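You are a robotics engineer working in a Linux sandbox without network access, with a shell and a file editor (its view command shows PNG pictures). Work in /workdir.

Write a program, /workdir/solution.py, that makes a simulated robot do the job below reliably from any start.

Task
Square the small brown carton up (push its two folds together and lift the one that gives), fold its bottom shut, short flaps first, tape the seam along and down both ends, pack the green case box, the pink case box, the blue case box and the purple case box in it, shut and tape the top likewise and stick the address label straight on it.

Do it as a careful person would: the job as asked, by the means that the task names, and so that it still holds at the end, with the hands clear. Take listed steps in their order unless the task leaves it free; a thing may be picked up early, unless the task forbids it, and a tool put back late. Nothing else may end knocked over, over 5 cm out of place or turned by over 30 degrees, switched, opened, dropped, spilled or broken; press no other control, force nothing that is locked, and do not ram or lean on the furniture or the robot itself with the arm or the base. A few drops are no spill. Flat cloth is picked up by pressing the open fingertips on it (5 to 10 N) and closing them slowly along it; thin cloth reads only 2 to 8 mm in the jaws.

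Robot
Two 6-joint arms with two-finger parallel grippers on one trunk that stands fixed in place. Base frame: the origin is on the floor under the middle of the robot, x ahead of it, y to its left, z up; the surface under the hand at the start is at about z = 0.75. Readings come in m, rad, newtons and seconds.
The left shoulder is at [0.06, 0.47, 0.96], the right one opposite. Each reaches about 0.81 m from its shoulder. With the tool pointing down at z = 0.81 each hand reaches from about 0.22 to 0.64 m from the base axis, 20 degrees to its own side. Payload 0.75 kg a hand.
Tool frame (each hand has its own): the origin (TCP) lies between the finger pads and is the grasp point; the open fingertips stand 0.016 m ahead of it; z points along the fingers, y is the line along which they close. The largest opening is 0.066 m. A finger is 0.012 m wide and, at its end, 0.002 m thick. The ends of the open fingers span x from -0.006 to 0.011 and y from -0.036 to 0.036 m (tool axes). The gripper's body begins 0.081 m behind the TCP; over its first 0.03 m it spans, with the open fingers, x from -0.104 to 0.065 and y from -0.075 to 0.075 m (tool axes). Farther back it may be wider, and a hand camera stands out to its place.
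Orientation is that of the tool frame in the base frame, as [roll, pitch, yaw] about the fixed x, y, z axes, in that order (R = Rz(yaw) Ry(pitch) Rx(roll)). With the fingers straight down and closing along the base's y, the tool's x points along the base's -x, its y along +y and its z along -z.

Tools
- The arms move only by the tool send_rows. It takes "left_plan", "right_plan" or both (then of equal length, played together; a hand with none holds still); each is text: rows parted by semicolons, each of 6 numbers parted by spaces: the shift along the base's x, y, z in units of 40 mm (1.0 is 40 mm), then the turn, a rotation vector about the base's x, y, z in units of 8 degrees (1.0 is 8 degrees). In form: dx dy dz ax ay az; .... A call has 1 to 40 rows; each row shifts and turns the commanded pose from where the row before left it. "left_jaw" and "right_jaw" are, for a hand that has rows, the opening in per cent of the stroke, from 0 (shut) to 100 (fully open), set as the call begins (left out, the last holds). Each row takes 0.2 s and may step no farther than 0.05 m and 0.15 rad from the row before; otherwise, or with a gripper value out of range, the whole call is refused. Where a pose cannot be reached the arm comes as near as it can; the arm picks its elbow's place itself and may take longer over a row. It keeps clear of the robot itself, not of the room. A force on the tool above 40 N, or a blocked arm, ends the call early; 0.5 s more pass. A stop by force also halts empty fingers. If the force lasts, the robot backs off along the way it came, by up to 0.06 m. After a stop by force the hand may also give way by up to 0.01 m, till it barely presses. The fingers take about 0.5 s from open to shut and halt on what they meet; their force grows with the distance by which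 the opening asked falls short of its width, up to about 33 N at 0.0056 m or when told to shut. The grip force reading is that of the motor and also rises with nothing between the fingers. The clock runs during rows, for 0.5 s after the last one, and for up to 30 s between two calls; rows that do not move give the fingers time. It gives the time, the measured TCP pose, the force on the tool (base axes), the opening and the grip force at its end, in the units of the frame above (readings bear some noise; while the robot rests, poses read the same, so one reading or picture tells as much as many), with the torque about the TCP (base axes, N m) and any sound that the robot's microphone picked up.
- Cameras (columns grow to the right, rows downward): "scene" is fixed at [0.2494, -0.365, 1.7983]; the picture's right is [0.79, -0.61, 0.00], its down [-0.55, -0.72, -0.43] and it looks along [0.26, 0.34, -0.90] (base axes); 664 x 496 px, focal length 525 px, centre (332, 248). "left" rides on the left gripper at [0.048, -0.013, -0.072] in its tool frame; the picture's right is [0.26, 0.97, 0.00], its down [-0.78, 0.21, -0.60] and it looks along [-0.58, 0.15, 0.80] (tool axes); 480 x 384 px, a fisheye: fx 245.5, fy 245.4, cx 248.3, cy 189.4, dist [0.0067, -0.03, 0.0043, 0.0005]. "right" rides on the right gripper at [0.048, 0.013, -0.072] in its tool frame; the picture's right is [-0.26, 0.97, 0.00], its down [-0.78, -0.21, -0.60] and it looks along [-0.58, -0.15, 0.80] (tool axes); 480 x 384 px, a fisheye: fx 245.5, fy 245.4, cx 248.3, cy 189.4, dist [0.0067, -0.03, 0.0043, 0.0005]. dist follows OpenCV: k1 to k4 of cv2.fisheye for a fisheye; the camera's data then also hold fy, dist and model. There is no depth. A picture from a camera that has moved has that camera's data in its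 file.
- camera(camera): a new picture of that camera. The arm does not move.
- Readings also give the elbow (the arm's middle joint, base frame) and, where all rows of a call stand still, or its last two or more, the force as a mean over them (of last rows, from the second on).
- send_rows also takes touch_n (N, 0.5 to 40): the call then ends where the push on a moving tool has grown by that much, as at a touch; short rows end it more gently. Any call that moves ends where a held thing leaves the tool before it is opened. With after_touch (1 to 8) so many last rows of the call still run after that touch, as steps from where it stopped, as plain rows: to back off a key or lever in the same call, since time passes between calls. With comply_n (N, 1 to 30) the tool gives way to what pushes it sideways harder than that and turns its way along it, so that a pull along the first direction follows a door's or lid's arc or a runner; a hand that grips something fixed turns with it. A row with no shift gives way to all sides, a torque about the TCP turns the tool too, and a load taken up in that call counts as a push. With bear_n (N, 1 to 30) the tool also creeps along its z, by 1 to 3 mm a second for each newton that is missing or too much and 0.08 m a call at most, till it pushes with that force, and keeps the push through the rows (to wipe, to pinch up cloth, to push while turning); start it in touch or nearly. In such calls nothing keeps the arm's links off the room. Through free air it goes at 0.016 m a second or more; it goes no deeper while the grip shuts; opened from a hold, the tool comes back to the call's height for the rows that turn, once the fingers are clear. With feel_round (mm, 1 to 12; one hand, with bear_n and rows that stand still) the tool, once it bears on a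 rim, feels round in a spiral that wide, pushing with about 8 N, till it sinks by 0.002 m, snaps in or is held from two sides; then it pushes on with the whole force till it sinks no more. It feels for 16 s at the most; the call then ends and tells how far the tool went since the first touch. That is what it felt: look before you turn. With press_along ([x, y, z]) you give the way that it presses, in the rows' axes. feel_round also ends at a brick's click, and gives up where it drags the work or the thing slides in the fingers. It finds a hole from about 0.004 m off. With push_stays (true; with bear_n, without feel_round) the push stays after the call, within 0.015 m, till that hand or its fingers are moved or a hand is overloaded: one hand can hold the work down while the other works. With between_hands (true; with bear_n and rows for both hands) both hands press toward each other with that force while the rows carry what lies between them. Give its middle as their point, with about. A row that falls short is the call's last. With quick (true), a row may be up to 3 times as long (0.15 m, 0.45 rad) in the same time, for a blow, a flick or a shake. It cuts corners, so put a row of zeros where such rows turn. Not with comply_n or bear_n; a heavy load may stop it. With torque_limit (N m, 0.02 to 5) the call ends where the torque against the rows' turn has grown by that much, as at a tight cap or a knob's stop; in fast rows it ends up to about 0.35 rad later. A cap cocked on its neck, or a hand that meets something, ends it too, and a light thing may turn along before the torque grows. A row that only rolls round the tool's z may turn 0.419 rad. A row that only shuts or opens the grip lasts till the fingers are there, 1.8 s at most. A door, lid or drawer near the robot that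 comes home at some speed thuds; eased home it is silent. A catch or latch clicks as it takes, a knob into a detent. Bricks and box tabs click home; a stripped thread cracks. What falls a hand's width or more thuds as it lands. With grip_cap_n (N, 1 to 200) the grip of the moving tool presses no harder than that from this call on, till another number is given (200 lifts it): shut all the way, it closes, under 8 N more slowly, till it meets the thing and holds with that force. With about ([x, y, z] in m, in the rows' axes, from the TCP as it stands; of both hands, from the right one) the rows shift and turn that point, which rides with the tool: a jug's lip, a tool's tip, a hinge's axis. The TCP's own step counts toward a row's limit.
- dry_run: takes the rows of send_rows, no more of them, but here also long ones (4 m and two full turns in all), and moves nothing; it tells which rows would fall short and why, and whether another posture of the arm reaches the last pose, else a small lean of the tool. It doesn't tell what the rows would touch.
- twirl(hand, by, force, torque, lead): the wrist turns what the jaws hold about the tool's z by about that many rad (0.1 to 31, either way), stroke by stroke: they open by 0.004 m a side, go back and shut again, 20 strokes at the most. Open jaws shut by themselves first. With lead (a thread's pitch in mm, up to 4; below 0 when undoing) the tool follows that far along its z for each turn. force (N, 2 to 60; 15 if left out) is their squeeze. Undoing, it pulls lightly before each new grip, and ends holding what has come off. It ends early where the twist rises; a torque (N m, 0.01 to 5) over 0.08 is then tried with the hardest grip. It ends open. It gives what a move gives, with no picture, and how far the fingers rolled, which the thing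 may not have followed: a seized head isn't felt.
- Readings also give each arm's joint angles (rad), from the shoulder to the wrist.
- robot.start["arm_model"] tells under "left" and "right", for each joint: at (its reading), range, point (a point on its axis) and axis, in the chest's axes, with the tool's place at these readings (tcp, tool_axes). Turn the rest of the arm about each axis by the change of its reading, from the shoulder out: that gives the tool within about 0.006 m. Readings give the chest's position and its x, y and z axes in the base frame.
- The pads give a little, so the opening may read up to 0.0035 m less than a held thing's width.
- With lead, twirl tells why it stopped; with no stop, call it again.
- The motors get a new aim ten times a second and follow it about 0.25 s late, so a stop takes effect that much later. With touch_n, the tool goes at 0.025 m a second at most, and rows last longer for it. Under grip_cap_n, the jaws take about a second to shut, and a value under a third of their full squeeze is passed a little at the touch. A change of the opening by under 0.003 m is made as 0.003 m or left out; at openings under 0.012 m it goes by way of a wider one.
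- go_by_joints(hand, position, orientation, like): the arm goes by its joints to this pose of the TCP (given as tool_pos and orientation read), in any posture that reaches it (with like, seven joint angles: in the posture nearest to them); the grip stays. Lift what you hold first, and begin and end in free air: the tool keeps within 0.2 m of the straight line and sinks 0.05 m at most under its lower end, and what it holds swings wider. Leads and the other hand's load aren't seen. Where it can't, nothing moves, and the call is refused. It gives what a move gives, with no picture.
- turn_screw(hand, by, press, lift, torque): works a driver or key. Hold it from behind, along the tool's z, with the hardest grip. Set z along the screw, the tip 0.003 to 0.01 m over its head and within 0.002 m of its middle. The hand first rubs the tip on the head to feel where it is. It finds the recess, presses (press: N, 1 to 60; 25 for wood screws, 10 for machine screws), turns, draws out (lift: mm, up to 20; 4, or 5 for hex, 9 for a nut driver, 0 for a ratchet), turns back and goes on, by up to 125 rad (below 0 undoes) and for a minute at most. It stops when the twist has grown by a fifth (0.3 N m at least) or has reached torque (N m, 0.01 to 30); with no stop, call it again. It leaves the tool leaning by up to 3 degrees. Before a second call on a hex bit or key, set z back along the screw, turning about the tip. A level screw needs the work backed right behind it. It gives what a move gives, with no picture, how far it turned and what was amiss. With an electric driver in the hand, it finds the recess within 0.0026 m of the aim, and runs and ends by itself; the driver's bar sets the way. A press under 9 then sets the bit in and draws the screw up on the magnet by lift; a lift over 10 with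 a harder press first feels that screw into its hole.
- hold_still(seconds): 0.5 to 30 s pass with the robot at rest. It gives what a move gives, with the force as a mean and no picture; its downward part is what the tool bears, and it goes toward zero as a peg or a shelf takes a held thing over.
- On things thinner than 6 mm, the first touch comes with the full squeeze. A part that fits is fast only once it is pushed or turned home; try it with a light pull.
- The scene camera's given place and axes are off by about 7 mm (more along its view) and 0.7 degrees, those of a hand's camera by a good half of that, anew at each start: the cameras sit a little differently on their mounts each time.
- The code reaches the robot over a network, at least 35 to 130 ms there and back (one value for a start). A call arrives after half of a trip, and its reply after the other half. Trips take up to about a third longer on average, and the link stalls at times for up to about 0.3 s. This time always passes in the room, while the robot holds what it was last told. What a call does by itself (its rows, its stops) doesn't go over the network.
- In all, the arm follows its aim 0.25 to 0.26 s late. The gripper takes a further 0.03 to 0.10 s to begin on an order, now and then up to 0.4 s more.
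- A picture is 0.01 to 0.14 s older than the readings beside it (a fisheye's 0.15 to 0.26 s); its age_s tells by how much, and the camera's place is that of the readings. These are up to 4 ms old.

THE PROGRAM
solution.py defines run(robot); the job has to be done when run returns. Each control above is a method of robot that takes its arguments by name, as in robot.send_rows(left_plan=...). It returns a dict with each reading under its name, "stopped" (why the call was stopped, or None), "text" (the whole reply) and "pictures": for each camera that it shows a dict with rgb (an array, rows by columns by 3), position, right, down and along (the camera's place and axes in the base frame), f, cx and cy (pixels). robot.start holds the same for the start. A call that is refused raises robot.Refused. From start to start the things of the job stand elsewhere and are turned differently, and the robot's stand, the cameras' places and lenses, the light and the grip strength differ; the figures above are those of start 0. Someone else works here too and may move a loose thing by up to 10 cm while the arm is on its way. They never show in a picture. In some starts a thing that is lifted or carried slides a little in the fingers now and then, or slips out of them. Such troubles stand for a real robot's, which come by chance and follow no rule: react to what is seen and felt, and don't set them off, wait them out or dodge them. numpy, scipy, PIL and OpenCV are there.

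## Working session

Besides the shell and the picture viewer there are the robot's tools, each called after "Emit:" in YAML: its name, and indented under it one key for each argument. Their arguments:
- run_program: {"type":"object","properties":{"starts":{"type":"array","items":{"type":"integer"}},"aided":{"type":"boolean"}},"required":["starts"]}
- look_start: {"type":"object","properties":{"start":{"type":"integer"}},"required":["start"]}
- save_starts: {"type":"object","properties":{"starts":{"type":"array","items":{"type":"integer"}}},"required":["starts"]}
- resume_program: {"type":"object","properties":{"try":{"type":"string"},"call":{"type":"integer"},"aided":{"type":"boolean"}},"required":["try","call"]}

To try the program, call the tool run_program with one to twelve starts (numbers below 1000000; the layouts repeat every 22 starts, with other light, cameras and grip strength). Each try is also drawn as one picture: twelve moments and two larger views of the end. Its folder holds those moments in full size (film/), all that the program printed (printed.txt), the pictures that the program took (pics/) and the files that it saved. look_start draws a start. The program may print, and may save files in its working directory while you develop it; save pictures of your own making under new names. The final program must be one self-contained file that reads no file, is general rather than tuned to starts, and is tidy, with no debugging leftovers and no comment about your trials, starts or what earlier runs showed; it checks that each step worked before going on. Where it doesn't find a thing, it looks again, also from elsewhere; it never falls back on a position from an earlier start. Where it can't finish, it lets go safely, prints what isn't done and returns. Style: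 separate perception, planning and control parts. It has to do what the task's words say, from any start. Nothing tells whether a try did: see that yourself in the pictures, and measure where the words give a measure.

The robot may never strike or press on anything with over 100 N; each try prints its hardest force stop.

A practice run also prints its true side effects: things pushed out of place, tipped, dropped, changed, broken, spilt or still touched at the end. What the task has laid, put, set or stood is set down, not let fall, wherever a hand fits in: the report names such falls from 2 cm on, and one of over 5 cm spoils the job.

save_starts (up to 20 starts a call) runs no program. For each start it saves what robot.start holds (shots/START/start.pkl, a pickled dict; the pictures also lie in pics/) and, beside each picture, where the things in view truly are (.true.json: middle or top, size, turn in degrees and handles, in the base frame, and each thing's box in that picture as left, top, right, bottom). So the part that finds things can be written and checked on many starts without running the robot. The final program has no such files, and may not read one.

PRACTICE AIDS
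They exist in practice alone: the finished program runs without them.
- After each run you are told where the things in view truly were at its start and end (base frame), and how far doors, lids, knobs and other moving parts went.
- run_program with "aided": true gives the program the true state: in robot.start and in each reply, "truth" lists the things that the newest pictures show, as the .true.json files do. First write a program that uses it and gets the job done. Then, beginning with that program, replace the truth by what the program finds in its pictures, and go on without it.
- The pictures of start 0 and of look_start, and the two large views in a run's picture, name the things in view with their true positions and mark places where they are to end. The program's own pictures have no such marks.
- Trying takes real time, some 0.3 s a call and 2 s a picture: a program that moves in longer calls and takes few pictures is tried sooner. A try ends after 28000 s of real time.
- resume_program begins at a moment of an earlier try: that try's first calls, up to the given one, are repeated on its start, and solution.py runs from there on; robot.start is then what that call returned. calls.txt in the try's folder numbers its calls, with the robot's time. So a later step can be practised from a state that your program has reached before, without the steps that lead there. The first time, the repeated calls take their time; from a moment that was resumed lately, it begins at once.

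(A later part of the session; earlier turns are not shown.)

```bash
cd /workdir && cat final/h_erecting.py final/i_folding.py
```

```text
# ======================================================================================
# The steps: squaring the carton up, standing it on end, sliding it and turning it over
# ======================================================================================

FOLDING_STATION = (0.415, -0.10, 0.0)
PACKING_STATION = (0.405, 0.05, 0.0)
TAPING_STATION = (0.435, -0.16, 55.0)
CORNER_JAWS = 0.040
# While the carton is squared up: angles of its end walls, and how far each hand leans at them.
STOP_LEANS = ((45, 55, 65, 74, 80), (24, 30, 36, 44, 50))
LIFTER_LEANS = ((38, 45, 55, 65, 74, 80, 88), (5, 0, -8, -18, -25, -30, -32))
FINGER_FLANK = np.array([-0.00916, 0, 0.005])
FLAT_DOUBT = carton_doubt(place=0.004, yaw=1.5)
TUBE_DOUBT = carton_doubt(place=0.012, yaw=4, shear=6, upper=2, lower=2)
STANDING_DOUBT = carton_doubt(place=0.012, yaw=4, shear=3, upper=2, lower=2)


class Erecting(Skill):
    """Brings the carton into shape and into place."""

    def room_for(self, cartons):
        """How near the other things come to the carton in any of those states."""
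        others = Shape.joined([self.world.shape(name) for name in self.scout.lying - {'carton'}])
        return min(others.distance(corners(carton.shape)).min() for carton in cartons)

    @staticmethod
    def opened(flat, angle, shift=0.0):
        """The lying carton with its end walls at that angle to the table, the wall under it shifted along."""
        slide = flat.along * (HALF_WIDTH * (-sin(flat.shear) - cos(angle)) + shift)
        return flat.but(place=(flat.middle + slide)[:2], shear=angle - 90)

    def _shift(self, flat):
        """How far the carton is slid along as it opens, for the right hand to reach over it."""
        return min(0.0, -0.14 - self.opened(flat, 90).middle[1])

    def _squaring_cost(self, flat):
        states = [flat] + [self.opened(flat, angle, self._shift(flat)) for angle in (60, 90, 135)]
        right_tip = flat.middle - flat.along * 0.23
        gun = self.world.shape('gun').distance(right_tip[None] + Z * 0.02)[0]
        return (max(0, 1 - self.room_for(states) / 0.025) * 4 + max(0, 1 - gun / 0.05) * 4 + abs(flat.yaw) / 12
                + abs(flat.middle[0] - 0.42) / 0.04 + max(0, abs(flat.middle[1] + 0.19) - 0.04) / 0.04)

    def better_place(self):
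        """The flat carton where both hands reach it and it has room to open, unless it lies about as well now."""
        flat = self.carton
        goals = [flat.but(place=(x, y), yaw=0) for x in (0.385, 0.40, 0.42) for y in np.arange(-0.28, -0.05, 0.03)]
        goal = min(goals, key=lambda g: self._squaring_cost(g) + 3 * norm(g.middle - flat.middle))
        return goal if self._squaring_cost(flat) > self._squaring_cost(goal) + 0.8 and norm(goal.middle - flat.middle) > 0.01 else None

    def place_flat(self):
        self.scout.park('left')
        self.scout.locate('carton', FLAT_DOUBT)
        flat, goal = self.carton, self.better_place()
        if goal:
            spot = np.r_[(flat.middle - flat.along * 0.02)[:2], TABLE + 2 * CARD]
            self.world.expect('carton', self.drag('right', 'carton', spot, np.r_[goal.middle[:2], 0], 9, 0.05), FLAT_DOUBT)
            self.scout.park('right')
            self.scout.locate('carton', FLAT_DOUBT * 4)

    def square(self):
        """The left fingers stop the fold that lies on the table while the right ones push the other fold toward
        it and lift it. The walls are then bent well past upright, so that they spring back to square."""
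        body, flat = self.body, self.carton
        shift, along = self._shift(flat), flat.along
        first = 2 if flat.is_flat else 90 + flat.shear
        felt = dict.fromkeys(HANDS, 0.0)

        def foot(offset):
            return np.r_[self.opened(self.carton, 90).middle[:2], TABLE] + along * offset

        def stop(angle, moved=0.0, height=0.0):
            lean = np.interp(angle, *STOP_LEANS)
            axes = frame(-flat.up * 0.18 - along * sin(lean) - Z * cos(lean), -flat.up)
            return with_tip(foot(HALF_LENGTH + 0.006 + moved + felt['left']) + Z * height, axes)

        def lifter(angle, moved=0.0, height=0.0, lean=None):
            lean = np.interp(angle, *LIFTER_LEANS) if lean is None else lean
            fold = foot(moved + felt['right'] - HALF_LENGTH - 2 * HALF_WIDTH * cos(angle))
            axes = frame(along * sin(lean) - Z * cos(lean) - flat.up * np.interp(angle, (25, 90), (0, 0.25)), flat.up)
            return fold + Z * (0.005 + 2 * HALF_WIDTH * sin(angle) + height) - axes @ FINGER_FLANK, axes

        def both(angle, force, stop_press=10.0, press=0.0, share=0.0, height=0.0):
            """At that angle of the end walls: the squeeze, how hard each hand presses down, the share of the shift."""
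            angle = max(angle, first)
            left = (*stop(angle, shift * share, 0.003 * (share > 0)), -along * force - Z * stop_press)
            return left, (*lifter(angle, shift * share, height), along * force - Z * press)

        def go(*steps, speed=0.05):
            body.move(speed, 25, left=[left for left, _ in steps], right=[right for _, right in steps])

        def outside(height):
            return {'left': stop(first, 0.008, height), 'right': lifter(first, -0.008, height)}

        for hand in HANDS:
            body.approach(hand, lambda: [outside(0.05)[hand], outside(0.015)[hand]], [(0,)], 0)
        self.refine(FLAT_DOUBT, 'left', 'right', 'scene')
        body.move(**outside(0.012))
        body.settle(*HANDS)
        body.move(0.02, **{hand: (*pose, -2 * Z) for hand, pose in outside(0).items()})
        if flat.is_flat:
            go(both(2, 7, 2, 2), speed=0.02)
            felt = {hand: (arm.pose[0] - arm.wanted[0]) @ along for hand, arm in self.arms.items()}
            go(both(2, 12, 10, 1), both(5, 16), both(9, 18), both(14, 20), both(20, 20), both(27, 14), speed=0.035)
            go(both(38, 9, 4))
            if (self.arms['right'].pose[0] - self.arms['right'].wanted[0]) @ along > 0.006:
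                raise Trouble('the fold did not give')
        else:
            go(both(first, 3, 4), both(27, 6, 4), both(38, 6, 4), speed=0.035)
        go(both(45, 7, 0, 0, 0.45), both(55, 6, 0, 0, 1), both(65, 5, 0, 2, 1), both(74, 4, 0, 4, 1),
           both(80, 3, 0, 6, 1, -0.002), both(88, 3, 0, 10, 1, -0.004))
        away = stop(90, shift + 0.03, 0.015)
        body.move(left=[away, shifted(away, along * 0.09 + Z * 0.05)])
        over = [(*lifter(angle, shift, -0.004), along * 3 - Z * 10) for angle in (97, 105, 113, 120, 128, 137)]
        body.move(0.04, right=over, rest=7)
        back = ((130, 0, -30), (118, 0, -30), (105, 0, -28), (95, 0.002, -20), (84, 0.01, -10))
        body.move(0.025, right=[lifter(angle, shift, height, lean) for angle, height, lean in back])
        body.move(right=shifted(self.arms['right'].wanted, -along * 0.04 + Z * 0.05))
        self.world.expect('carton', self.opened(self.carton, 90, shift).numbers, TUBE_DOUBT)
        self.scout.park(*HANDS)
        self.scout.locate('carton', TUBE_DOUBT)

    def stand_up(self):
        """Pinches the topmost bottom flap, lifts the carton by it and swings it upright about its far lower edge."""
        body, tube, arm = self.body, self.carton, self.arms['right']
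        goal = self.station(tube.but(roll=0, shear=0), FOLDING_STATION)
        foot = goal.at(0, HALF_WIDTH + 0.002, -LONG_RIM - FLAP)
        to_pinch = np.array([0.174, 0, 0.105 + LONG_RIM + FLAP])

        def make(yaw, flip, last_bend):
            def hand(place, carton_yaw, roll, bend):
                return place, rz(carton_yaw) @ ry(roll + bend) @ rx(yaw) @ frame(-Z, flip * X)

            start = self.carton.at(0, -0.087, 0.105)
            hanging = foot + rz(goal.yaw) @ ry(-38) @ to_pinch + Z * 0.012
            poses = [hand(start + (hanging - start) * [share, share, min(1, 1.2 * share)], tube.yaw + (goal.yaw - tube.yaw) * share,
                          52 * share - 90, 12 * (1 - share)) for share in np.linspace(0, 1, 5)]
            poses += [hand(foot + rz(goal.yaw) @ ry(38 * share - 38) @ (to_pinch - X * 0.05 * sin(last_bend * share)) - Z * 0.002,
                           goal.yaw, 38 * share - 38, -last_bend * share) for share in np.linspace(0, 1, 5)]
            return [backed(poses[0], 0.075), *poses, backed(poses[-1], 0.065)]

        options = [(abs(yaw - 25) / 40 + bend / 15, yaw, flip, bend) for yaw in (15, 25, 35, 45) for flip in (1, -1) for bend in (0, 8, 16)]
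        arguments = body.approach('right', make, options, 0.046, without=['carton'])
        self.refine(TUBE_DOUBT / 3, 'right', 'scene')
        poses = make(*arguments)
        body.move(right=poses[:2])
        body.settle('right')
        body.move(jaws={'right': 0}, grip=10, rest=1.4)
        body.move(0.06, 17, right=poses[2:-1], rest=0.4)
        body.move(jaws={'right': 0.05}, rest=0.6)
        body.move(right=poses[-1], grip=200)
        self.world.expect('carton', goal.numbers, STANDING_DOUBT)
        self.scout.park('right')
        self.scout.locate('carton', STANDING_DOUBT)

    def station(self, carton, wish):
        """The carton at that station (x, y, yaw), or as near to it as other things allow."""
        tried = [carton.but(place=(wish[0] + dx, wish[1] + dy), yaw=wish[2]) for dx in (0, -0.015) for dy in (0, -0.02, -0.04, 0.02, 0.04)]
        return min(tried, key=lambda c: max(0, 0.03 - self.room_for([c])) * 4 + norm(c.middle[:2] - wish[:2]))

    def stands_at(self, wish):
        now, goal = self.carton, self.station(self.carton, wish)
        return norm(goal.middle - now.middle) < 0.014 and abs(goal.yaw - now.yaw) < 5

    def slide(self, wish):
        """Takes the standing carton between both hands and slides it to the station."""
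        self.scout.examine(self.doubt)
        if not self.stands_at(wish):
            self._slide(self.station(self.carton, wish))
            self.scout.examine(self.doubt)

    def _carry(self, goal, stages, holds, options, opening):
        """Both hands take the carton through the stages: each a share of the way to the goal, a lift, a gap between
        fingers and card, and a squeeze. `holds(hand, carton, gap, *option)` gives a hand's pose and way of pushing."""
        body, chosen = self.body, {}

        def states(start):
            turned = np.r_[np.ones(5), np.zeros(9)] * (goal.numbers - start.numbers)
            return [Carton(start.numbers + turned * share).but(lift=lift) for share, lift, _, _ in stages]

        def way(hand, cartons, *option):
            held = [holds(hand, carton, gap, *option) for carton, (_, _, gap, _) in zip(cartons, stages)]
            return [(*pose, push * force) for (pose, push), (*_, force) in zip(held, stages)]

        cartons = states(self.carton)
        for hand in HANDS:
            make = functools.partial(way, hand, cartons)
            fit = clear_options(hand, make, options(hand), [carton.shape for carton in cartons], opening, 0.002, 0.02)
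            chosen[hand] = body.approach(hand, make, fit, opening, without=['carton', OTHER[hand]])
        self.confirm()
        body.settle(*HANDS)
        ways = {hand: way(hand, states(self.carton), *chosen[hand]) for hand in HANDS}
        body.move(0.03, **{hand: poses[1] for hand, poses in ways.items()}, rest=0.4)
        body.move(0.04, 18, **{hand: poses[2:-2] for hand, poses in ways.items()})
        body.move(0.02, **{hand: poses[-2:] for hand, poses in ways.items()})
        goal = goal.but(upper=90).turned_over() if goal.roll else goal
        self.world.expect('carton', goal.numbers, self.world.doubt('carton'))
        self.scout.park(*HANDS)

    @staticmethod
    def _clasp(hand, carton, gap, roll, pitch):
        """Both open fingertips on an end wall. They grip card only if they stand nearly square on it."""
        out = carton.along * SIDE[hand]
        axes = rz(carton.yaw) @ ry(carton.roll) @ pointing(-Y * SIDE[hand], pitch * cos(carton.roll), roll)
        to_open_end = 0.022 * (1 if carton.upper.sum() < carton.lower.sum() else -1)
        return with_tip(carton.at(SIDE[hand] * (HALF_LENGTH + CARD + gap), 0, to_open_end), axes), -out

    @staticmethod
    def _corner(hand, carton, gap, bearing, follow, pitch, roll):
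        """The half-open jaws astride an upright corner: the left far one or the right near one."""
        normals = SIDE[hand] * np.array([carton.along, -carton.near])
        corner = carton.at(0, 0, 0.025 * (carton.lower.min() > 45)) + np.array([HALF_LENGTH + CARD, HALF_WIDTH + CARD]) @ normals
        axes = pointing(rz(bearing + follow * carton.yaw) @ Y * -SIDE[hand], pitch, roll)
        for normal in normals:
            outer = np.sign(axes[:, 1] @ normal) * CORNER_JAWS / 2
            corner = corner + normal * (gap - min(axes @ [x, outer, 0] @ normal for x in (-0.006, 0.011)))
        return with_tip(corner, axes), level(carton.middle - corner)

    def _slide(self, goal):
        """A carton that is turned far is beyond a clasp and is taken by its corners, if flaps keep it square."""
        now = self.carton
        stages = [(0, 0, 0.018, 0), *[(share, 0, 0, 7) for share in (0, 0.25, 0.5, 0.75, 1, 1)], (1, 0, 0.018, 0)]
        loose = max(now.upper.max(), now.lower.max()) < 45
        if loose or max(abs(now.yaw), abs(goal.yaw)) < 20:
            try:
                return self._carry(goal, stages, self._clasp, lambda hand: [(0, roll, 7) for roll in (0, 30, -30)], WIDE)
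            except NoRoom:
                if loose:
                    raise

        def options(hand):
            for option in itertools.product(range(-50, 11, 10), (1, 0.7), (25, 35, 45, 55), (0, 20, 40, 60)):
                across = [self._corner(hand, carton, 0, *option)[0][1][:, 1] @ carton.out[:2].T for carton in (now, goal)]
                skew = max(abs(heading(v * np.sign(v[0])) - 45) for v in across)
                if skew < 24:
                    yield (skew / 20 + abs(option[3]) / 80 + (option[2] > 45) / 2, *option)

        self._carry(goal, stages, self._corner, options, CORNER_JAWS)

    def turn_over(self):
        """Clasps the end walls between both hands' open fingertips, lifts the carton and rolls it half round."""
        self.scout.examine(self.doubt)
        now = self.carton
        goal = self.station(now, PACKING_STATION).but(roll=-180 if now.roll < 0 else 180)
        shares = np.linspace(0, 1, 13)
        high = TABLE + math.hypot(LONG_RIM + FLAP, HALF_WIDTH + CARD) + 0.015
        lifts = [high - now.but(roll=now.roll + share * (goal.roll - now.roll)).middle[2] for share in shares]
        stages = [(0, 0, 0.02, 0), (0, 0, 0, 9), *[(share, lift, 0, 9) for share, lift in zip(shares, lifts)],
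                  (1, 0.008, 0, 9), (1, -0.002, 0, 9), (1, -0.002, 0.02, 0)]
        options = [(abs(pitch) / 10, roll, pitch) for roll in range(-180, 180, 30) for pitch in (0, 6)]
        self._carry(goal, stages, self._clasp, lambda hand: options, WIDE)
        self.scout.locate('carton', self.doubt)

# ======================================================================================
# The steps: folding the flaps
# ======================================================================================

END_FLAP = {'left': LEFT, 'right': RIGHT}
FOLDED_DOUBT = carton_doubt(place=0.008, yaw=3, shear=2, upper=2)
SET_SHARE = 0.6
SETTING_TIME = 12


class Folding(Skill):
    """Creased card springs back, and the light carton slides from any push that nothing balances. So the flaps
    are bent in pairs or with the carton pressed down, and held until the creases have set."""

    def _inspect(self, expected, **more):
        """Takes the hands off and measures how the carton has come out."""
        self.world.expect('carton', expected.numbers, FOLDED_DOUBT)
        self.scout.park(*HANDS)
        views = self.scout.examine(FOLDED_DOUBT + carton_doubt(**more))
        if self.world.recognise(views, self.carton.after_mishap(), 0.01)[0]:
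            raise Trouble('the flaps have not come out as they should')

    def short_flaps(self, deepest):
        """Bends both short flaps far in at once, so that they come to rest nearly level."""
        body = self.body
        self.scout.examine(STANDING_DOUBT / 2)

        def push(hand, angle, gap=0.0, force=3.5):
            tip, normal = self.carton.on_flap(END_FLAP[hand], angle, 0.062, 0.0035 + gap)
            way = -level(self.carton.out[END_FLAP[hand]])
            return (*with_tip(tip, pointing(way, np.interp(angle, (0, 90, 140), (40, 48, 61)))), -normal * force * (gap == 0))

        def both(*steps, speed=0.05, rest=0.0):
            body.move(speed, rest=rest, **{hand: [push(hand, *step) for step in steps] for hand in HANDS})

        first = self.carton.upper[[LEFT, RIGHT]].min()
        for hand in HANDS:
            body.approach(hand, lambda: [push(hand, first, 0.022), push(hand, deepest)], [(0,)], 0, without=['carton'])
        self.confirm()
        both((first, 0.012))
        body.settle(*HANDS)
        if first < 30:
            both((first, 0, 0), (15,), (30,), (45,), (60,), (45, 0, 1), (28, 0, 0), (45,))
        both(*[(angle,) for angle in np.linspace(max(first, 60), deepest, 6)], rest=0.4)
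        body.wait(SETTING_TIME)
        both((deepest - 15, 0, 2), (100, 0, 1), (80, 0, 0), (60, 0.02), (40, 0.04))
        self._inspect(self.carton.but(short=SET_SHARE * deepest, shear=0), short=6)
        if self.carton.upper[[LEFT, RIGHT]].min() < SET_SHARE * deepest - 14:
            raise Trouble('the short flaps did not stay down')

    def _fork(self, inset, height, roll, opening=WIDE, force=0.0):
        """The left hand astride the near flap's end: one fingertip is over the short flap, the other outside."""
        carton = self.carton
        tip = carton.at(HALF_LENGTH - inset, HALF_WIDTH - 0.042 - roll * 4e-5, LONG_RIM + height)
        return (*with_tip(tip, pointing(-carton.along, 30, -roll), opening / 2 + 0.001), -Z * force)

    def _thumb(self, height, force=0.0, inset=0.028):
        """The right fingertips over the short flap at their end."""
        carton = self.carton
        return (*with_tip(carton.at(inset - HALF_LENGTH, -0.025, LONG_RIM + height), pointing(carton.along, 34)), -Z * force)

    def bend_near_flap(self):
        """Both hands press the short flaps down while the left one rolls the near flap in over them."""
        body, fork, thumb = self.body, self._fork, self._thumb
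        rolls = (35, 48, 60, 75, 90, 102)
        body.approach('right', lambda: [thumb(0.05), thumb(-0.008)], [(0,)], 0, without=['carton'])
        body.approach('left', lambda: [fork(-0.02, 0.06, 15), fork(0.028, 0, 25), *[fork(0.028, 0, roll) for roll in rolls],
                                       fork(-0.045, 0.02, 75)], [(0,)], WIDE, without=['carton'])
        self.confirm()
        body.move(left=[fork(-0.01, 0.05, 15), fork(0.022, 0.035, 15)], right=[thumb(0.04), thumb(0.035)])
        body.settle(*HANDS)
        body.move(0.04, left=[fork(0.028, 0.006, 20), fork(0.028, -0.004, 25, force=15)], right=[thumb(0.006), thumb(-0.007, 12)])
        body.move(0.05, 20, left=[fork(0.028, -0.004, roll, force=15) for roll in rolls])
        for opening in (0.057, 0.048, 0.040):
            body.move(jaws={'left': opening}, left=fork(0.028, -0.004, rolls[-1], opening, 15), grip=200, rest=0.4)
        body.wait(8)
        body.move(right=thumb(-0.007, 16), left=fork(0.028, -0.002, 98, 0.040, 2))
        body.move(jaws={'left': WIDE}, left=fork(0.028, 0.005, 90), rest=0.4)
        body.move(left=[fork(0, 0.008, 82), fork(-0.045, 0.02, 75)])
        body.move(0.04, right=[thumb(-0.002), thumb(0.03, 0, 0.01), thumb(0.05, 0, -0.03)])
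        self._inspect(self.carton.but(upper=[87, 39, 87, self.carton.upper[FAR]]), upper=[0, 6, 0, 0])
        if self.carton.upper[NEAR] < 26:
            raise Trouble('the near flap did not bend')

    def long_flaps(self):
        """The left hand shuts the near flap while the right one stops the carton by the far flap. Then the left
        hand presses the carton down while the right one shuts the far flap."""
        body, before, flaps = self.body, self.carton, {'left': NEAR, 'right': FAR}

        def way(hand, steps, yaw, pitch, roll):
            """Each step: the angles of the near and the far flap, the gap to them, and the pushes on them."""
            poses, carton = [], self.carton
            for near, far, gap, *forces in steps:
                angle, force = (near, forces[0]) if hand == 'left' else (far, forces[1])
                tip, normal = carton.on_flap(flaps[hand], max(angle, carton.upper[flaps[hand]]), 0.055, 0.002 + gap)
                axes = pointing(rz(yaw) @ carton.along * -SIDE[hand], pitch, roll)
                balance = carton.near * forces[1] * cos(far) * (hand == 'left' and near == 90)
                poses.append((*with_tip(tip + carton.along * 0.006 * SIDE[hand], axes), -normal * force - balance))
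            return poses

        def both(*steps):
            body.move(0.04, **{hand: way(hand, steps, *chosen[hand]) for hand in HANDS})

        options = {'left': [(0, yaw, pitch, roll) for yaw in (30, 45) for pitch in (42, 50) for roll in (70, -70)],
                   'right': [(abs(yaw - 10) / 30 + abs(pitch - 42) / 30, yaw, pitch, roll)
                             for yaw in (0, 10, 20) for pitch in (35, 42, 50) for roll in (0, 25)]}
        passed = [(*step, 0, 0) for step in ((0, 0, 0.035), (0, 0, 0), (90, 0, 0), (90, 25, 0), (90, 50, 0), (90, 90, 0), (50, 50, 0.02))]
        shapes = [before.but(long=np.maximum(step[:2], before.upper[[NEAR, FAR]])).shape for step in passed]
        chosen = {}
        for hand in HANDS:
            make = functools.partial(way, hand, passed)
            fit = clear_options(hand, make, options[hand], shapes, 0, 0.006, 0.06)
            chosen[hand] = body.approach(hand, make, fit, 0, without=['carton'])
        self.confirm()
        both((0, 0, 0.018, 0, 0))
        body.settle(*HANDS)
        both((0, 0, 0, 0, 0), *[(angle, 2, 0, angle / 20, 1.5) for angle in range(50, 91, 10)], (90, 2, 0, 14, 1.5))
        both(*[(90, angle, 0, 14, 5.5) for angle in range(10, 91, 10)], (90, 90, 0, 8, 8))
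        body.wait(SETTING_TIME)
        both(*[(angle, angle, gap, force, force)
               for angle, gap, force in ((90, 0, 5), (78, 0, 3), (66, 0, 1.5), (54, 0.002, 0), (48, 0.025, 0))])
        self._inspect(self.carton.but(short=88, long=SET_SHARE * 90), long=3)
        if self.carton.upper[[NEAR, FAR]].min() < 44:
            raise Trouble('the long flaps did not stay down')
```

```bash
cd /workdir && cat final/j_taping.py final/k_label.py final/y_job.py
```

```text
# ======================================================================================
# The steps: taping
# ======================================================================================

GUN_WEIGHT = 3.5
SETTLED_TILT = 52
ROLLER = 0.0115
WALL = END + ROLLER
DEPTH = 0.044
LEAST_DEPTHS = (0.052, 0.052, 0.032)
LOW_ROLLER = 0.837
NOD = 0.0027
SIGHTED_DOUBT = (0.002, 0.001, 0.002, 1, 3, 1)


def gun_grip(tilt):
    """The tool's pose in the gun's frame. It grips deep and from behind, so that the handle's tail bears on the hand."""
    axes = frame([sin(tilt), 0, -cos(tilt)], -Y)
    return np.array([-0.19, GUN_HANDLE[1], 0]) + axes[:, 2] * 0.0106, axes


class Taping(Skill):
    """Works the tape gun with the right hand."""

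    def __init__(self, body, scout):
        super().__init__(body, scout)
        self.gun_place = self.gripped_at = None
        self.line = self.steer = 0.0
        self.taped, self.sealed, self.rejected = set(), set(), collections.Counter()

    def _gun_at(self, along, height, slope, aside=0.0):
        """The tool's pose with the roller there, measured from the middle of the top, and the handle raised by `slope`."""
        carton = self.carton
        forward = -carton.along * cos(slope) - Z * sin(slope)
        axes = np.column_stack([forward, np.cross(carton.near, forward), carton.near])
        return self.holding('right', (carton.at(along, aside, TOP + height), axes))

    def _ready(self):
        return self._gun_at(-END - 0.07, 0.03, 68)

    def _at_gun(self, tilt, skew):
        """The tool's poses over the lying gun's handle and on it."""
        place, axes = compose(rigid_pose(self.world['gun']), gun_grip(tilt))
        return [(place + Z * height, rz(skew) @ axes) for height in (0.055, 0.025, 0)]

    def _lies_at(self, place, within, turned):
        return norm(self.world['gun'][:2] - place[:2]) < within and abs(wrap(self.world['gun'][3] - place[3])) < turned

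    @staticmethod
    def _raised(q):
        """The arm swung up from the shoulder: near the gun's place the wrist is too straight for a plain lift."""
        return q - np.radians([0, 19, 0, 0, 0, 0])

    def take_gun(self):
        """Takes the gun up. Unless it has been dropped there, the place where it lies is the one to go back to."""
        body, arm = self.body, self.arms['right']
        skews = (0, -3, 3, -6, 6) + (-12, 12) * ('gun' in self.world.fallen)
        options = [(abs(tilt - 41) / 10 + abs(skew) / 6, tilt, skew) for tilt in (33, 37, 41, 43) for skew in skews]
        before = self.world['gun']
        grip = body.approach('right', self._at_gun, options, 0.05, -0.005, without=['gun'])
        if not self.scout.sees('gun', LYING_DOUBT, 'right', 'scene'):
            return self.scout.locate('gun')
        if not self._lies_at(before, 0.015, 6):
            return None
        for pose in self._at_gun(*grip)[1:]:
            body.move(0.03, right=pose)
            body.settle('right', within=0.002, tries=2)
        body.move(jaws={'right': 0}, grip=200, rest=1.0)
        if not 0.016 < arm.gap < 0.027:
            raise Trouble('the tape gun was not gripped')
        if 'gun' not in self.world.fallen:
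            self.gun_place, self.gripped_at = self.world['gun'], arm.goal
        arm.load = Load('gun', inverse(gun_grip(SETTLED_TILT)), GUN, GUN_BALLS, GUN_WEIGHT, self._raised(self.gripped_at))
        self.world.forget('gun')
        self.scout.lying.discard('gun')
        body.move(0.04, right=self._raised(arm.goal), rest=2)
        self.check_load('right')

    def _hold_flaps(self):
        """The left fingertips press both long flaps shut near the left end."""
        body = self.body

        def make(height, pitch, force=0):
            return (*with_tip(self.carton.at(0.088, 0, TOP + height), pointing(-self.carton.along, pitch)), -Z * force)

        body.approach('left', lambda: [make(0.075, 38), make(0, 26)], [(0,)], WIDE, without=['carton'])
        self.confirm()
        body.move(left=make(0.055, 38))
        body.settle('left')
        body.move(0.03, left=[make(0.035, 36, 3), make(0.015, 32, 8), make(0.004, 26, 20)])
        self.world.expect('carton', self.carton.but(upper=90).numbers, FOLDED_DOUBT)
        self.scout.sees('carton', carton_doubt(place=0.004, yaw=2, long=3), 'scene')

    def _hold_side(self):
        """The left fingertips press the carton down at its far side, clear of the gun."""
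        def make(yaw, pitch, height=0.03, force=0):
            carton = self.carton
            axes = pointing(rz(yaw) @ carton.near, pitch)
            return [(*with_tip(carton.at(-0.01, -0.058, TOP + height), axes), -Z * force)]

        options = [(abs(yaw) / 30 + abs(pitch - 30) / 20, yaw, pitch) for yaw in (0, 15, 30, 45) for pitch in (25, 32, 40)]
        chosen = self.body.approach('left', make, options, 0)
        self.body.move(left=make(*chosen, 0.012))
        self.body.settle('left')
        self.body.move(0.03, left=make(*chosen, 0.004, 18))

    def _lift_left(self):
        arm = self.arms['left']
        self.body.move(0.04, left=[(*arm.wanted, np.zeros(3)), shifted(arm.wanted, Z * 0.055)])

    def _aim(self, camera):
        """Takes up where the gun is: the right camera shows how it lies in the fingers, and the other one
        where that puts the roller against the carton."""
        seen = self.check_load('right')
        if not self.check_load('right', camera, SIGHTED_DOUBT if seen else HELD_DOUBT, self.carton.shape) and not seen:
            raise Trouble('the tape gun is not to be seen in the hand')

    def _roll(self, *steps, speed=0.025):
        """Each step: the roller's place along and over the top, the handle's slope, and the push inward and down.
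        The gun nods in the fingers under the push. After each step the roller is steered back to its line.
        Gives the sounds: tape rips as it pays out and snaps as it parts."""
        carton, arm = self.carton, self.arms['right']
        self.body.listen()
        for a, height, slope, inward, down in steps:
            push, across = carton.along * inward - Z * down, carton.along * sin(slope) - Z * cos(slope)
            pose = shifted(self._gun_at(a, height, slope, self.line + self.steer), across * NOD * (push @ across))
            self.body.move(speed, 20, right=(*pose, push))
            off = (compose(arm.pose, arm.load.pose)[0] - carton.middle) @ carton.near - self.line
            self.steer = np.clip(self.steer - 0.6 * off, -0.015, 0.015)
        return self.body.listen()

    def _up_first_wall(self):
        """Starts the strip halfway down the right end wall; where it does not take, tries again a little aside."""
        body = self.body
        for self.line in (0, 0.007, -0.007):
            body.travel('right', nearest('right', self._ready(), np.zeros(6)))
            self._aim('left')
            body.move(right=[self._gun_at(-WALL - 0.04, -DEPTH, 80), self._gun_at(-WALL - 0.012, -DEPTH, 84, self.line)])
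            body.settle('right')
            self.steer = 0.0
            self._roll((-WALL, -DEPTH, 84, 2.5, 0), (-WALL, -DEPTH, 84, 5, 0))
            if 'rip' in self._roll((-WALL, -0.03, 83, 5, 0), (-WALL, -0.015, 80, 5, 0), (-WALL, -0.003, 77, 4.5, 0)):
                return
            self._roll((-WALL - 0.015, -0.005, 77, 0, 0), (-WALL - 0.05, 0.02, 70, 0, 0))
        raise Trouble('the tape does not take')

    def _along_seam(self):
        """Tells whether the tape ran all the way. Once it holds the flaps, the left hand moves out of its way."""
        heard = [self._roll((-WALL, 0.005, 74, 4, 0), (-WALL + 0.004, 0.02, 68, 2.5, 0), (-END + 0.008, 0.02, 64, 1, 0),
                            (-END + 0.012, ROLLER, 62, 1, 7), (-0.085, ROLLER, 60, 1, 7), (-0.055, ROLLER, 58, 1, 7), speed=0.04)]
        self._lift_left()
        self.body.move(left=shifted(self.arms['left'].wanted, -self.carton.near * 0.14 + self.carton.along * 0.02))
        self._hold_side()
        heard += [self._roll((a, ROLLER, slope, 1, 7), speed=0.05) for a, slope in ((-0.02, 54), (0.03, 46), (0.08, 36), (0.112, 26))]
        return all('rip' in sounds and 'snap' not in sounds for sounds in heard)

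    def _down_second_wall(self):
        """Swings wide of the edge, where the roller would catch between the flaps, and rolls down the wall. Where the
        tape is not heard to run all the way down, aims anew and rolls again. Tells whether it ran at all."""
        def down(height, gap, push):
            """The handle rises as far as it must to keep the hand over the robot's base."""
            return WALL + gap, height, max(10, 10 + 220 * (LOW_ROLLER - self.carton.middle[2] - TOP - height)), -push, push / 5

        self._roll((WALL - 0.005, ROLLER, 20, 0, 5), (WALL + 0.012, 0.012, 15, 0, 1), (WALL + 0.022, 0, 12, 0, 0))
        heard = ''
        for line in (0, 0, 0.006, -0.006):
            heard += self._roll(down(-0.014, 0.022, 0))
            self._aim('scene')
            self.line, self.steer = line, 0.0
            heard += self._roll(down(-0.020, 0.016, 0), down(-0.020, 0.008, 0), down(-0.020, 0, 3), down(-0.020, 0, 5), down(-0.030, 0, 5))
            lower = self._roll(down(-0.040, 0, 5), down(-0.050, 0, 5))
            if 'rip' not in lower:
                lower += self._roll(down(-0.057, 0, 5))
            lower += self._roll(down(-0.050, 0.012, 0))
            heard += lower
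            if 'rip' in lower or 'snap' in heard:
                break
        return 'rip' in heard and 'snap' not in heard

    def tape(self, end):
        """Rolls the tape up the right end wall, along the seam and down the left end wall, and pulls it off."""
        self.scout.park('right')
        self._hold_flaps()
        self._up_first_wall()
        whole = [self._along_seam(), self._down_second_wall()]
        self._roll((WALL + 0.06, -0.02, 25, 0, 0), (WALL + 0.115, 0.04, 36, 0, 0), speed=0.05)
        self._lift_left()
        self.scout.park('left')
        if all(whole):
            self.taped.add(end)

    def put_gun(self):
        """Lays the gun down where it was taken from."""
        body, arm = self.body, self.arms['right']
        self.scout.park('right')
        self.check_load('right')
        fingers = inverse(arm.load.pose)[0]
        down = shifted(fk('right', self.gripped_at), rigid_pose(self.gun_place)[1] @ (fingers - gun_grip(SETTLED_TILT)[0]))
        body.move(0.04, right=nearest('right', shifted(down, Z * 0.01), self.gripped_at))
        body.settle('right', within=0.003, tries=2)
        arm.load = None
        self.scout.lying.add('gun')
        self.world.expect('gun', self.gun_place, LYING_DOUBT)
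        body.move(0.02, right=down, rest=0.4)
        body.move(jaws={'right': 0.05}, rest=0.8)
        body.move(right=shifted(down, Z * 0.025))
        body.move(right=(arm.goal + self._raised(arm.goal)) / 2)
        self.scout.park('right')
        self.scout.locate('gun', 2 * LYING_DOUBT)
        (self.world.fallen.discard if self._lies_at(self.gun_place, 0.03, 18) else self.world.fallen.add)('gun')

    def _measure(self, hand):
        """Looks at that hand's end of the carton, from one side after another. Gives how far the tape reaches down
        there and how much of the seam it is seen to cover."""
        face = END_FLAP[hand]
        for roll, swing in itertools.product((0, 30, -30), (30, 15, 45)):
            spot = self.carton.hinges[face]
            if self.scout.look_from(hand, *spot[:2], 0.25, heading(self.carton.out[face]) - swing, 36, roll, spot[2]):
                depth = tape_on(self.scout.view, self.carton, face)
                if depth is not None:
                    return depth, tape_on(self.scout.view, self.carton, 'top') or 0
        raise Trouble('the tape is not to be seen')

    def inspect(self, end):
        """Looks the strip over; where it falls short, another is laid. After two such, shorter ends will do."""
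        self.scout.locate('carton', self.doubt)
        from_above = tape_on(self.scout.view, self.carton, 'top') or 0
        depths, shares = zip(*[self._measure(hand) for hand in HANDS])
        self.scout.park(*HANDS)
        if min(depths) >= LEAST_DEPTHS[min(self.rejected[end], 2)] and max(from_above, *shares) > 0.9:
            self.sealed.add(end)
        else:
            self.taped.discard(end)
            self.rejected[end] += 1

# ======================================================================================
# The steps: the address label
# ======================================================================================

PINCH_DEPTH = 0.013
LABEL_ASIDE = 0.042
MOST_SKEW = 8
STUCK_DOUBT = (0.008, 0.006, 0.0005, 0.3, 0.3, 5)
LABEL_BALLS = np.array([[x, y, -0.5 * (x + 0.05), 0.02] for x in (-0.03, 0, 0.03) for y in (-0.02, 0.02)])


def label_grip(pitch, roll, skew):
    """The tool's pose in the label's frame: one finger over and one under the end that overhangs the feeder."""
    return with_tip((PINCH_DEPTH - LABEL[0] / 2, 0, 0), pointing(rz(skew) @ X, pitch, roll))


class Labelling(Skill):
    """Peels the label off its feeder with the left hand and sticks it on the carton."""

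    def __init__(self, body, scout):
        super().__init__(body, scout)
        self.laid, self.skew = False, None

    def _to_label(self, *grip):
        place, axes = label_pose(self.world['feeder'])
        pinch = compose((place, axes), label_grip(*grip))
        return [backed(pinch, 0.07), backed(pinch, 0.03), pinch,
                *[shifted(pinch, axes @ [-back, 0, up]) for back, up in ((0.01, 0.012), (0.05, 0.04), (0.10, 0.085))]]

    def take(self):
        body, arm = self.body, self.arms['left']
        self.scout.examine(self.doubt)
        options = [(abs(skew) / 10, 22, roll, skew) for roll in (90, -90) for skew in range(-45, 31, 5)]
        grip = body.approach('left', self._to_label, options, 0.03, without=['feeder'])
        before = self.world['feeder']
        if not self.scout.sees('feeder', LYING_DOUBT / 2, 'left', 'scene') or norm((self.world['feeder'] - before)[:2]) > 0.015:
            return self.scout.locate('feeder')
        poses = self._to_label(*grip)
        body.move(left=poses[1])
        body.settle('left')
        body.move(0.03, left=poses[2])
        body.settle('left')
        body.move(jaws={'left': 0}, grip=200, rest=0.8)
        arm.load = Load('label', inverse(label_grip(*grip)), None, LABEL_BALLS, 0)
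        for pose in poses[3:]:
            body.move(0.03, left=pose)
        self._hover()
        if label_on_feeder(body.view('scene'), self.world['feeder']):
            arm.load = None
            raise Trouble('the label was not peeled off')

    def put_back(self):
        """Lets go of the label over its feeder."""
        poses = [self.holding('left', shifted(label_pose(self.world['feeder']), Z * height)) for height in (0.09, 0.02)]
        self.body.approach('left', lambda: poses, [(0,)], without=['feeder'])
        self.body.move(0.03, left=poses[1])
        self.arms['left'].load = None
        self.body.move(jaws={'left': 0.014}, left=backed(poses[1], 0.05))

    def _laying(self, height, back=0.0):
        """The left hand with the pinched end so high over its place. While the drooping far end rests
        on the carton, the pinched end comes down along an arc about it."""
        carton, free = self.carton, LABEL[0] - PINCH_DEPTH
        ahead = free - math.sqrt(free ** 2 - min(height, 0.055) ** 2)
        return self.holding('left', (carton.at(back - ahead, LABEL_ASIDE, TOP + height), rz(carton.yaw - 90)))

    def _hover(self):
        self.body.approach('left', lambda: [self._laying(height) for height in (0.11, 0.055, 0.012)], [(0,)], without=['carton'])

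    def _dab(self, along, height, yaw, pitch, force=0.0):
        """The two open right fingertips side by side over the label."""
        carton = self.carton
        return (*with_tip(carton.at(along, LABEL_ASIDE, TOP + height), pointing(rz(yaw) @ carton.along, pitch)), -Z * force)

    def stick(self):
        body = self.body
        spots = (-0.042, -0.014, 0.014, 0.042)
        self._hover()
        options = [(abs(yaw) / 20 + abs(pitch - 62) / 10, yaw, pitch) for yaw in (0, 15, 30) for pitch in (55, 62, 70)]
        lean = body.approach('right', lambda *lean: [self._dab(-0.13, 0.06, *lean), *[self._dab(a, 0.01, *lean) for a in spots]],
                             options, 0.048, without=['carton', 'left'])
        self.confirm()
        body.move(left=self._laying(0.075))
        body.settle('left')
        body.move(0.02, left=[self._laying(height) for height in (0.055, 0.04, 0.025, 0.012)])
        body.settle('left', tries=1)

        def press(along):
            body.move(0.04, right=[self._dab(along, 0.016, *lean), self._dab(along, 0.003, *lean, 8)], rest=0.6)

        body.move(right=self._dab(spots[0], 0.025, *lean))
        body.settle('right', tries=2)
        press(spots[0])
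        away = [self._laying(0.012, 0.03), self._laying(0.03, 0.07)]
        self.arms['left'].load, self.laid = None, True
        body.move(jaws={'left': 0.014}, rest=0.6)
        body.move(0.02, left=away)
        self.scout.park('left')
        for before, along in zip(spots, spots[1:]):
            body.move(0.04, right=self._dab(before, 0.016, *lean))
            press(along)
        body.move(0.04, right=self._dab(spots[-1], 0.05, *lean))
        self.scout.park('right')

    def inspect(self):
        """Finds the label on the carton, from above or else with a hand's camera, and measures how straight it lies."""
        self.scout.locate('carton', self.doubt)
        place, axes = self.carton.at(0, LABEL_ASIDE, TOP), rz(self.carton.yaw - 90)
        for hand in (None, *HANDS):
            if hand is None or self.scout.look_from(hand, *place[:2], 0.28, 150 * SIDE[hand], 70, 0, place[2]):
                pose = fit_held(self.scout.view, LABEL_SHAPE, (place, axes), np.zeros(3), STUCK_DOUBT, self.carton.shape)
                if pose is not None:
                    self.skew = heading(axes.T @ pose[1][:, 0])
                    return
        self.laid = not label_on_feeder(self.body.view('scene'), self.world['feeder'])
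        raise Trouble('the label is not on the carton')


# ======================================================================================
# The job
# ======================================================================================

MOST_TRIES = 10


class Job:
    """Chooses each step from how things stand, so that a step that went wrong is simply chosen again."""

    def __init__(self, robot):
        self.world = World()
        self.body = Body(robot, self.world)
        self.scout = Scout(self.body)
        self.boxes, self.erecting, self.folding, self.taping, self.labelling = [
            kind(self.body, self.scout) for kind in (Boxes, Erecting, Folding, Taping, Labelling)]
        self.tries, self.upset = collections.Counter(), False

    def _opening(self, carton):
        if carton.shear > -9:
            return 'stand', self.erecting.stand_up
        if near := self.boxes.in_way(0.56):
            return 'clear ' + near[0], lambda: self.boxes.clear_away(near)
        if carton.is_flat and self.tries['flat'] < 4 and self.erecting.better_place():
            return 'flat', self.erecting.place_flat
        if far := self.boxes.in_way():
            return 'clear ' + far[0], lambda: self.boxes.clear_away(far)
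        return 'square', self.erecting.square

    def _at(self, station, name, step):
        """The step, unless the carton has first to be brought to the station."""
        if self.erecting.stands_at(station):
            return name, step
        return 'slide to ' + name, lambda: self.erecting.slide(station)

    def _closing(self, carton, end):
        if carton.upper[[LEFT, RIGHT]].min() < 60:
            return self._at(FOLDING_STATION, end + ' short', lambda: self.folding.short_flaps(137 if end == 'bottom' else 124))
        if carton.upper[NEAR] < 26:
            return self._at(FOLDING_STATION, end + ' fork', self.folding.bend_near_flap)
        if carton.upper[[NEAR, FAR]].min() < 44:
            return self._at(FOLDING_STATION, end + ' long', self.folding.long_flaps)
        return self._at(TAPING_STATION, end + ' tape', lambda: self.taping.tape(end))

    def _on_carton(self):
        """The next step for the carton, or None."""
        carton, sealed = Carton(self.world['carton']), self.taping.sealed
        if carton.roll:
            return ('flip', self.erecting.turn_over) if sealed else self._opening(carton)
        end = 'top' if carton.lower.min() > 45 else 'bottom'
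        if astray := self.boxes.in_way():
            return 'clear ' + astray[0], lambda: self.boxes.clear_away(astray)
        for colour in COLOURS:
            if end == 'top' and colour not in self.boxes.packed:
                return self._at(PACKING_STATION, colour, lambda: self.boxes.pack(colour))
        if end not in self.taping.taped:
            return self._closing(carton, end)
        if end not in sealed:
            return end + ' inspect', lambda: self.taping.inspect(end)
        if end == 'bottom':
            return self._at(PACKING_STATION, 'flip', self.erecting.turn_over)
        if self.body.arms['left'].load is not None:
            return 'label', self.labelling.stick
        if not self.labelling.laid:
            return self._at(TAPING_STATION, 'peel', self.labelling.take)
        return ('label inspect', self.labelling.inspect) if self.labelling.skew is None else None

    def next_step(self):
        """The name and the action of what is to be done now, or None when nothing is left."""
        if self.upset:
            return 'recover', self.recover
        if not self.scout.surveyed:
            return 'survey', self.scout.survey
        step = self._on_carton()
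        needs_gun = step is not None and step[0] in ('bottom tape', 'top tape')
        if self.body.arms['right'].load is not None:
            return step if needs_gun else ('gun back', self.taping.put_gun)
        return ('gun', self.taping.take_gun) if needs_gun or 'gun' in self.world.fallen else step

    def _hands_off(self):
        for hand in HANDS:
            self.boxes.back_off(hand)

    def recover(self):
        """Takes the hands off what they touch, and finds out how things stand."""
        self._hands_off()
        self.boxes.set_down_held()
        self.scout.take_stock()
        self.upset = False

    def attempt(self, name, step):
        self.tries[name] += 1
        try:
            step()
        except (Trouble, self.body.robot.Refused, ArithmeticError, LookupError, ValueError) as trouble:
            print(f'Trouble at "{name}": {trouble}')
            self.upset = True

    def undone(self):
        done = {'squaring the carton': 'carton' in self.world and Carton(self.world['carton']).shear > -9,
                **{f'shutting and taping the {end}': end in self.taping.sealed for end in ('bottom', 'top')},
                **{f'packing the {colour} box': colour in self.boxes.packed for colour in COLOURS},
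                'putting the tape gun back': 'gun' in self.scout.lying - self.world.fallen,
                'sticking the label on straight': self.labelling.skew is not None and abs(self.labelling.skew) < MOST_SKEW}
        return [what for what, is_done in done.items() if not is_done]

    def leave(self):
        """Puts down whatever is still held, and takes the hands out of the way."""
        if self.upset:
            self.attempt('hands off', self._hands_off)
        self.attempt('box down', self.boxes.set_down_held)
        for arm in self.body.arms.values():
            if arm.load is not None and arm.load.name not in COLOURS:
                self.attempt('put back', self.taping.put_gun if arm.load.name == 'gun' else self.labelling.put_back)
            self.attempt('park', functools.partial(self.scout.park, arm.hand))

    def work(self):
        while (step := self.next_step()) and self.tries[step[0]] < MOST_TRIES * (3 if step[0] == 'recover' else 1):
            self.attempt(*step)
        self.leave()
        print('Not done: ' + ', '.join(self.undone()) if self.undone() else 'The job is done.')


def run(robot):
    Job(robot).work()
```

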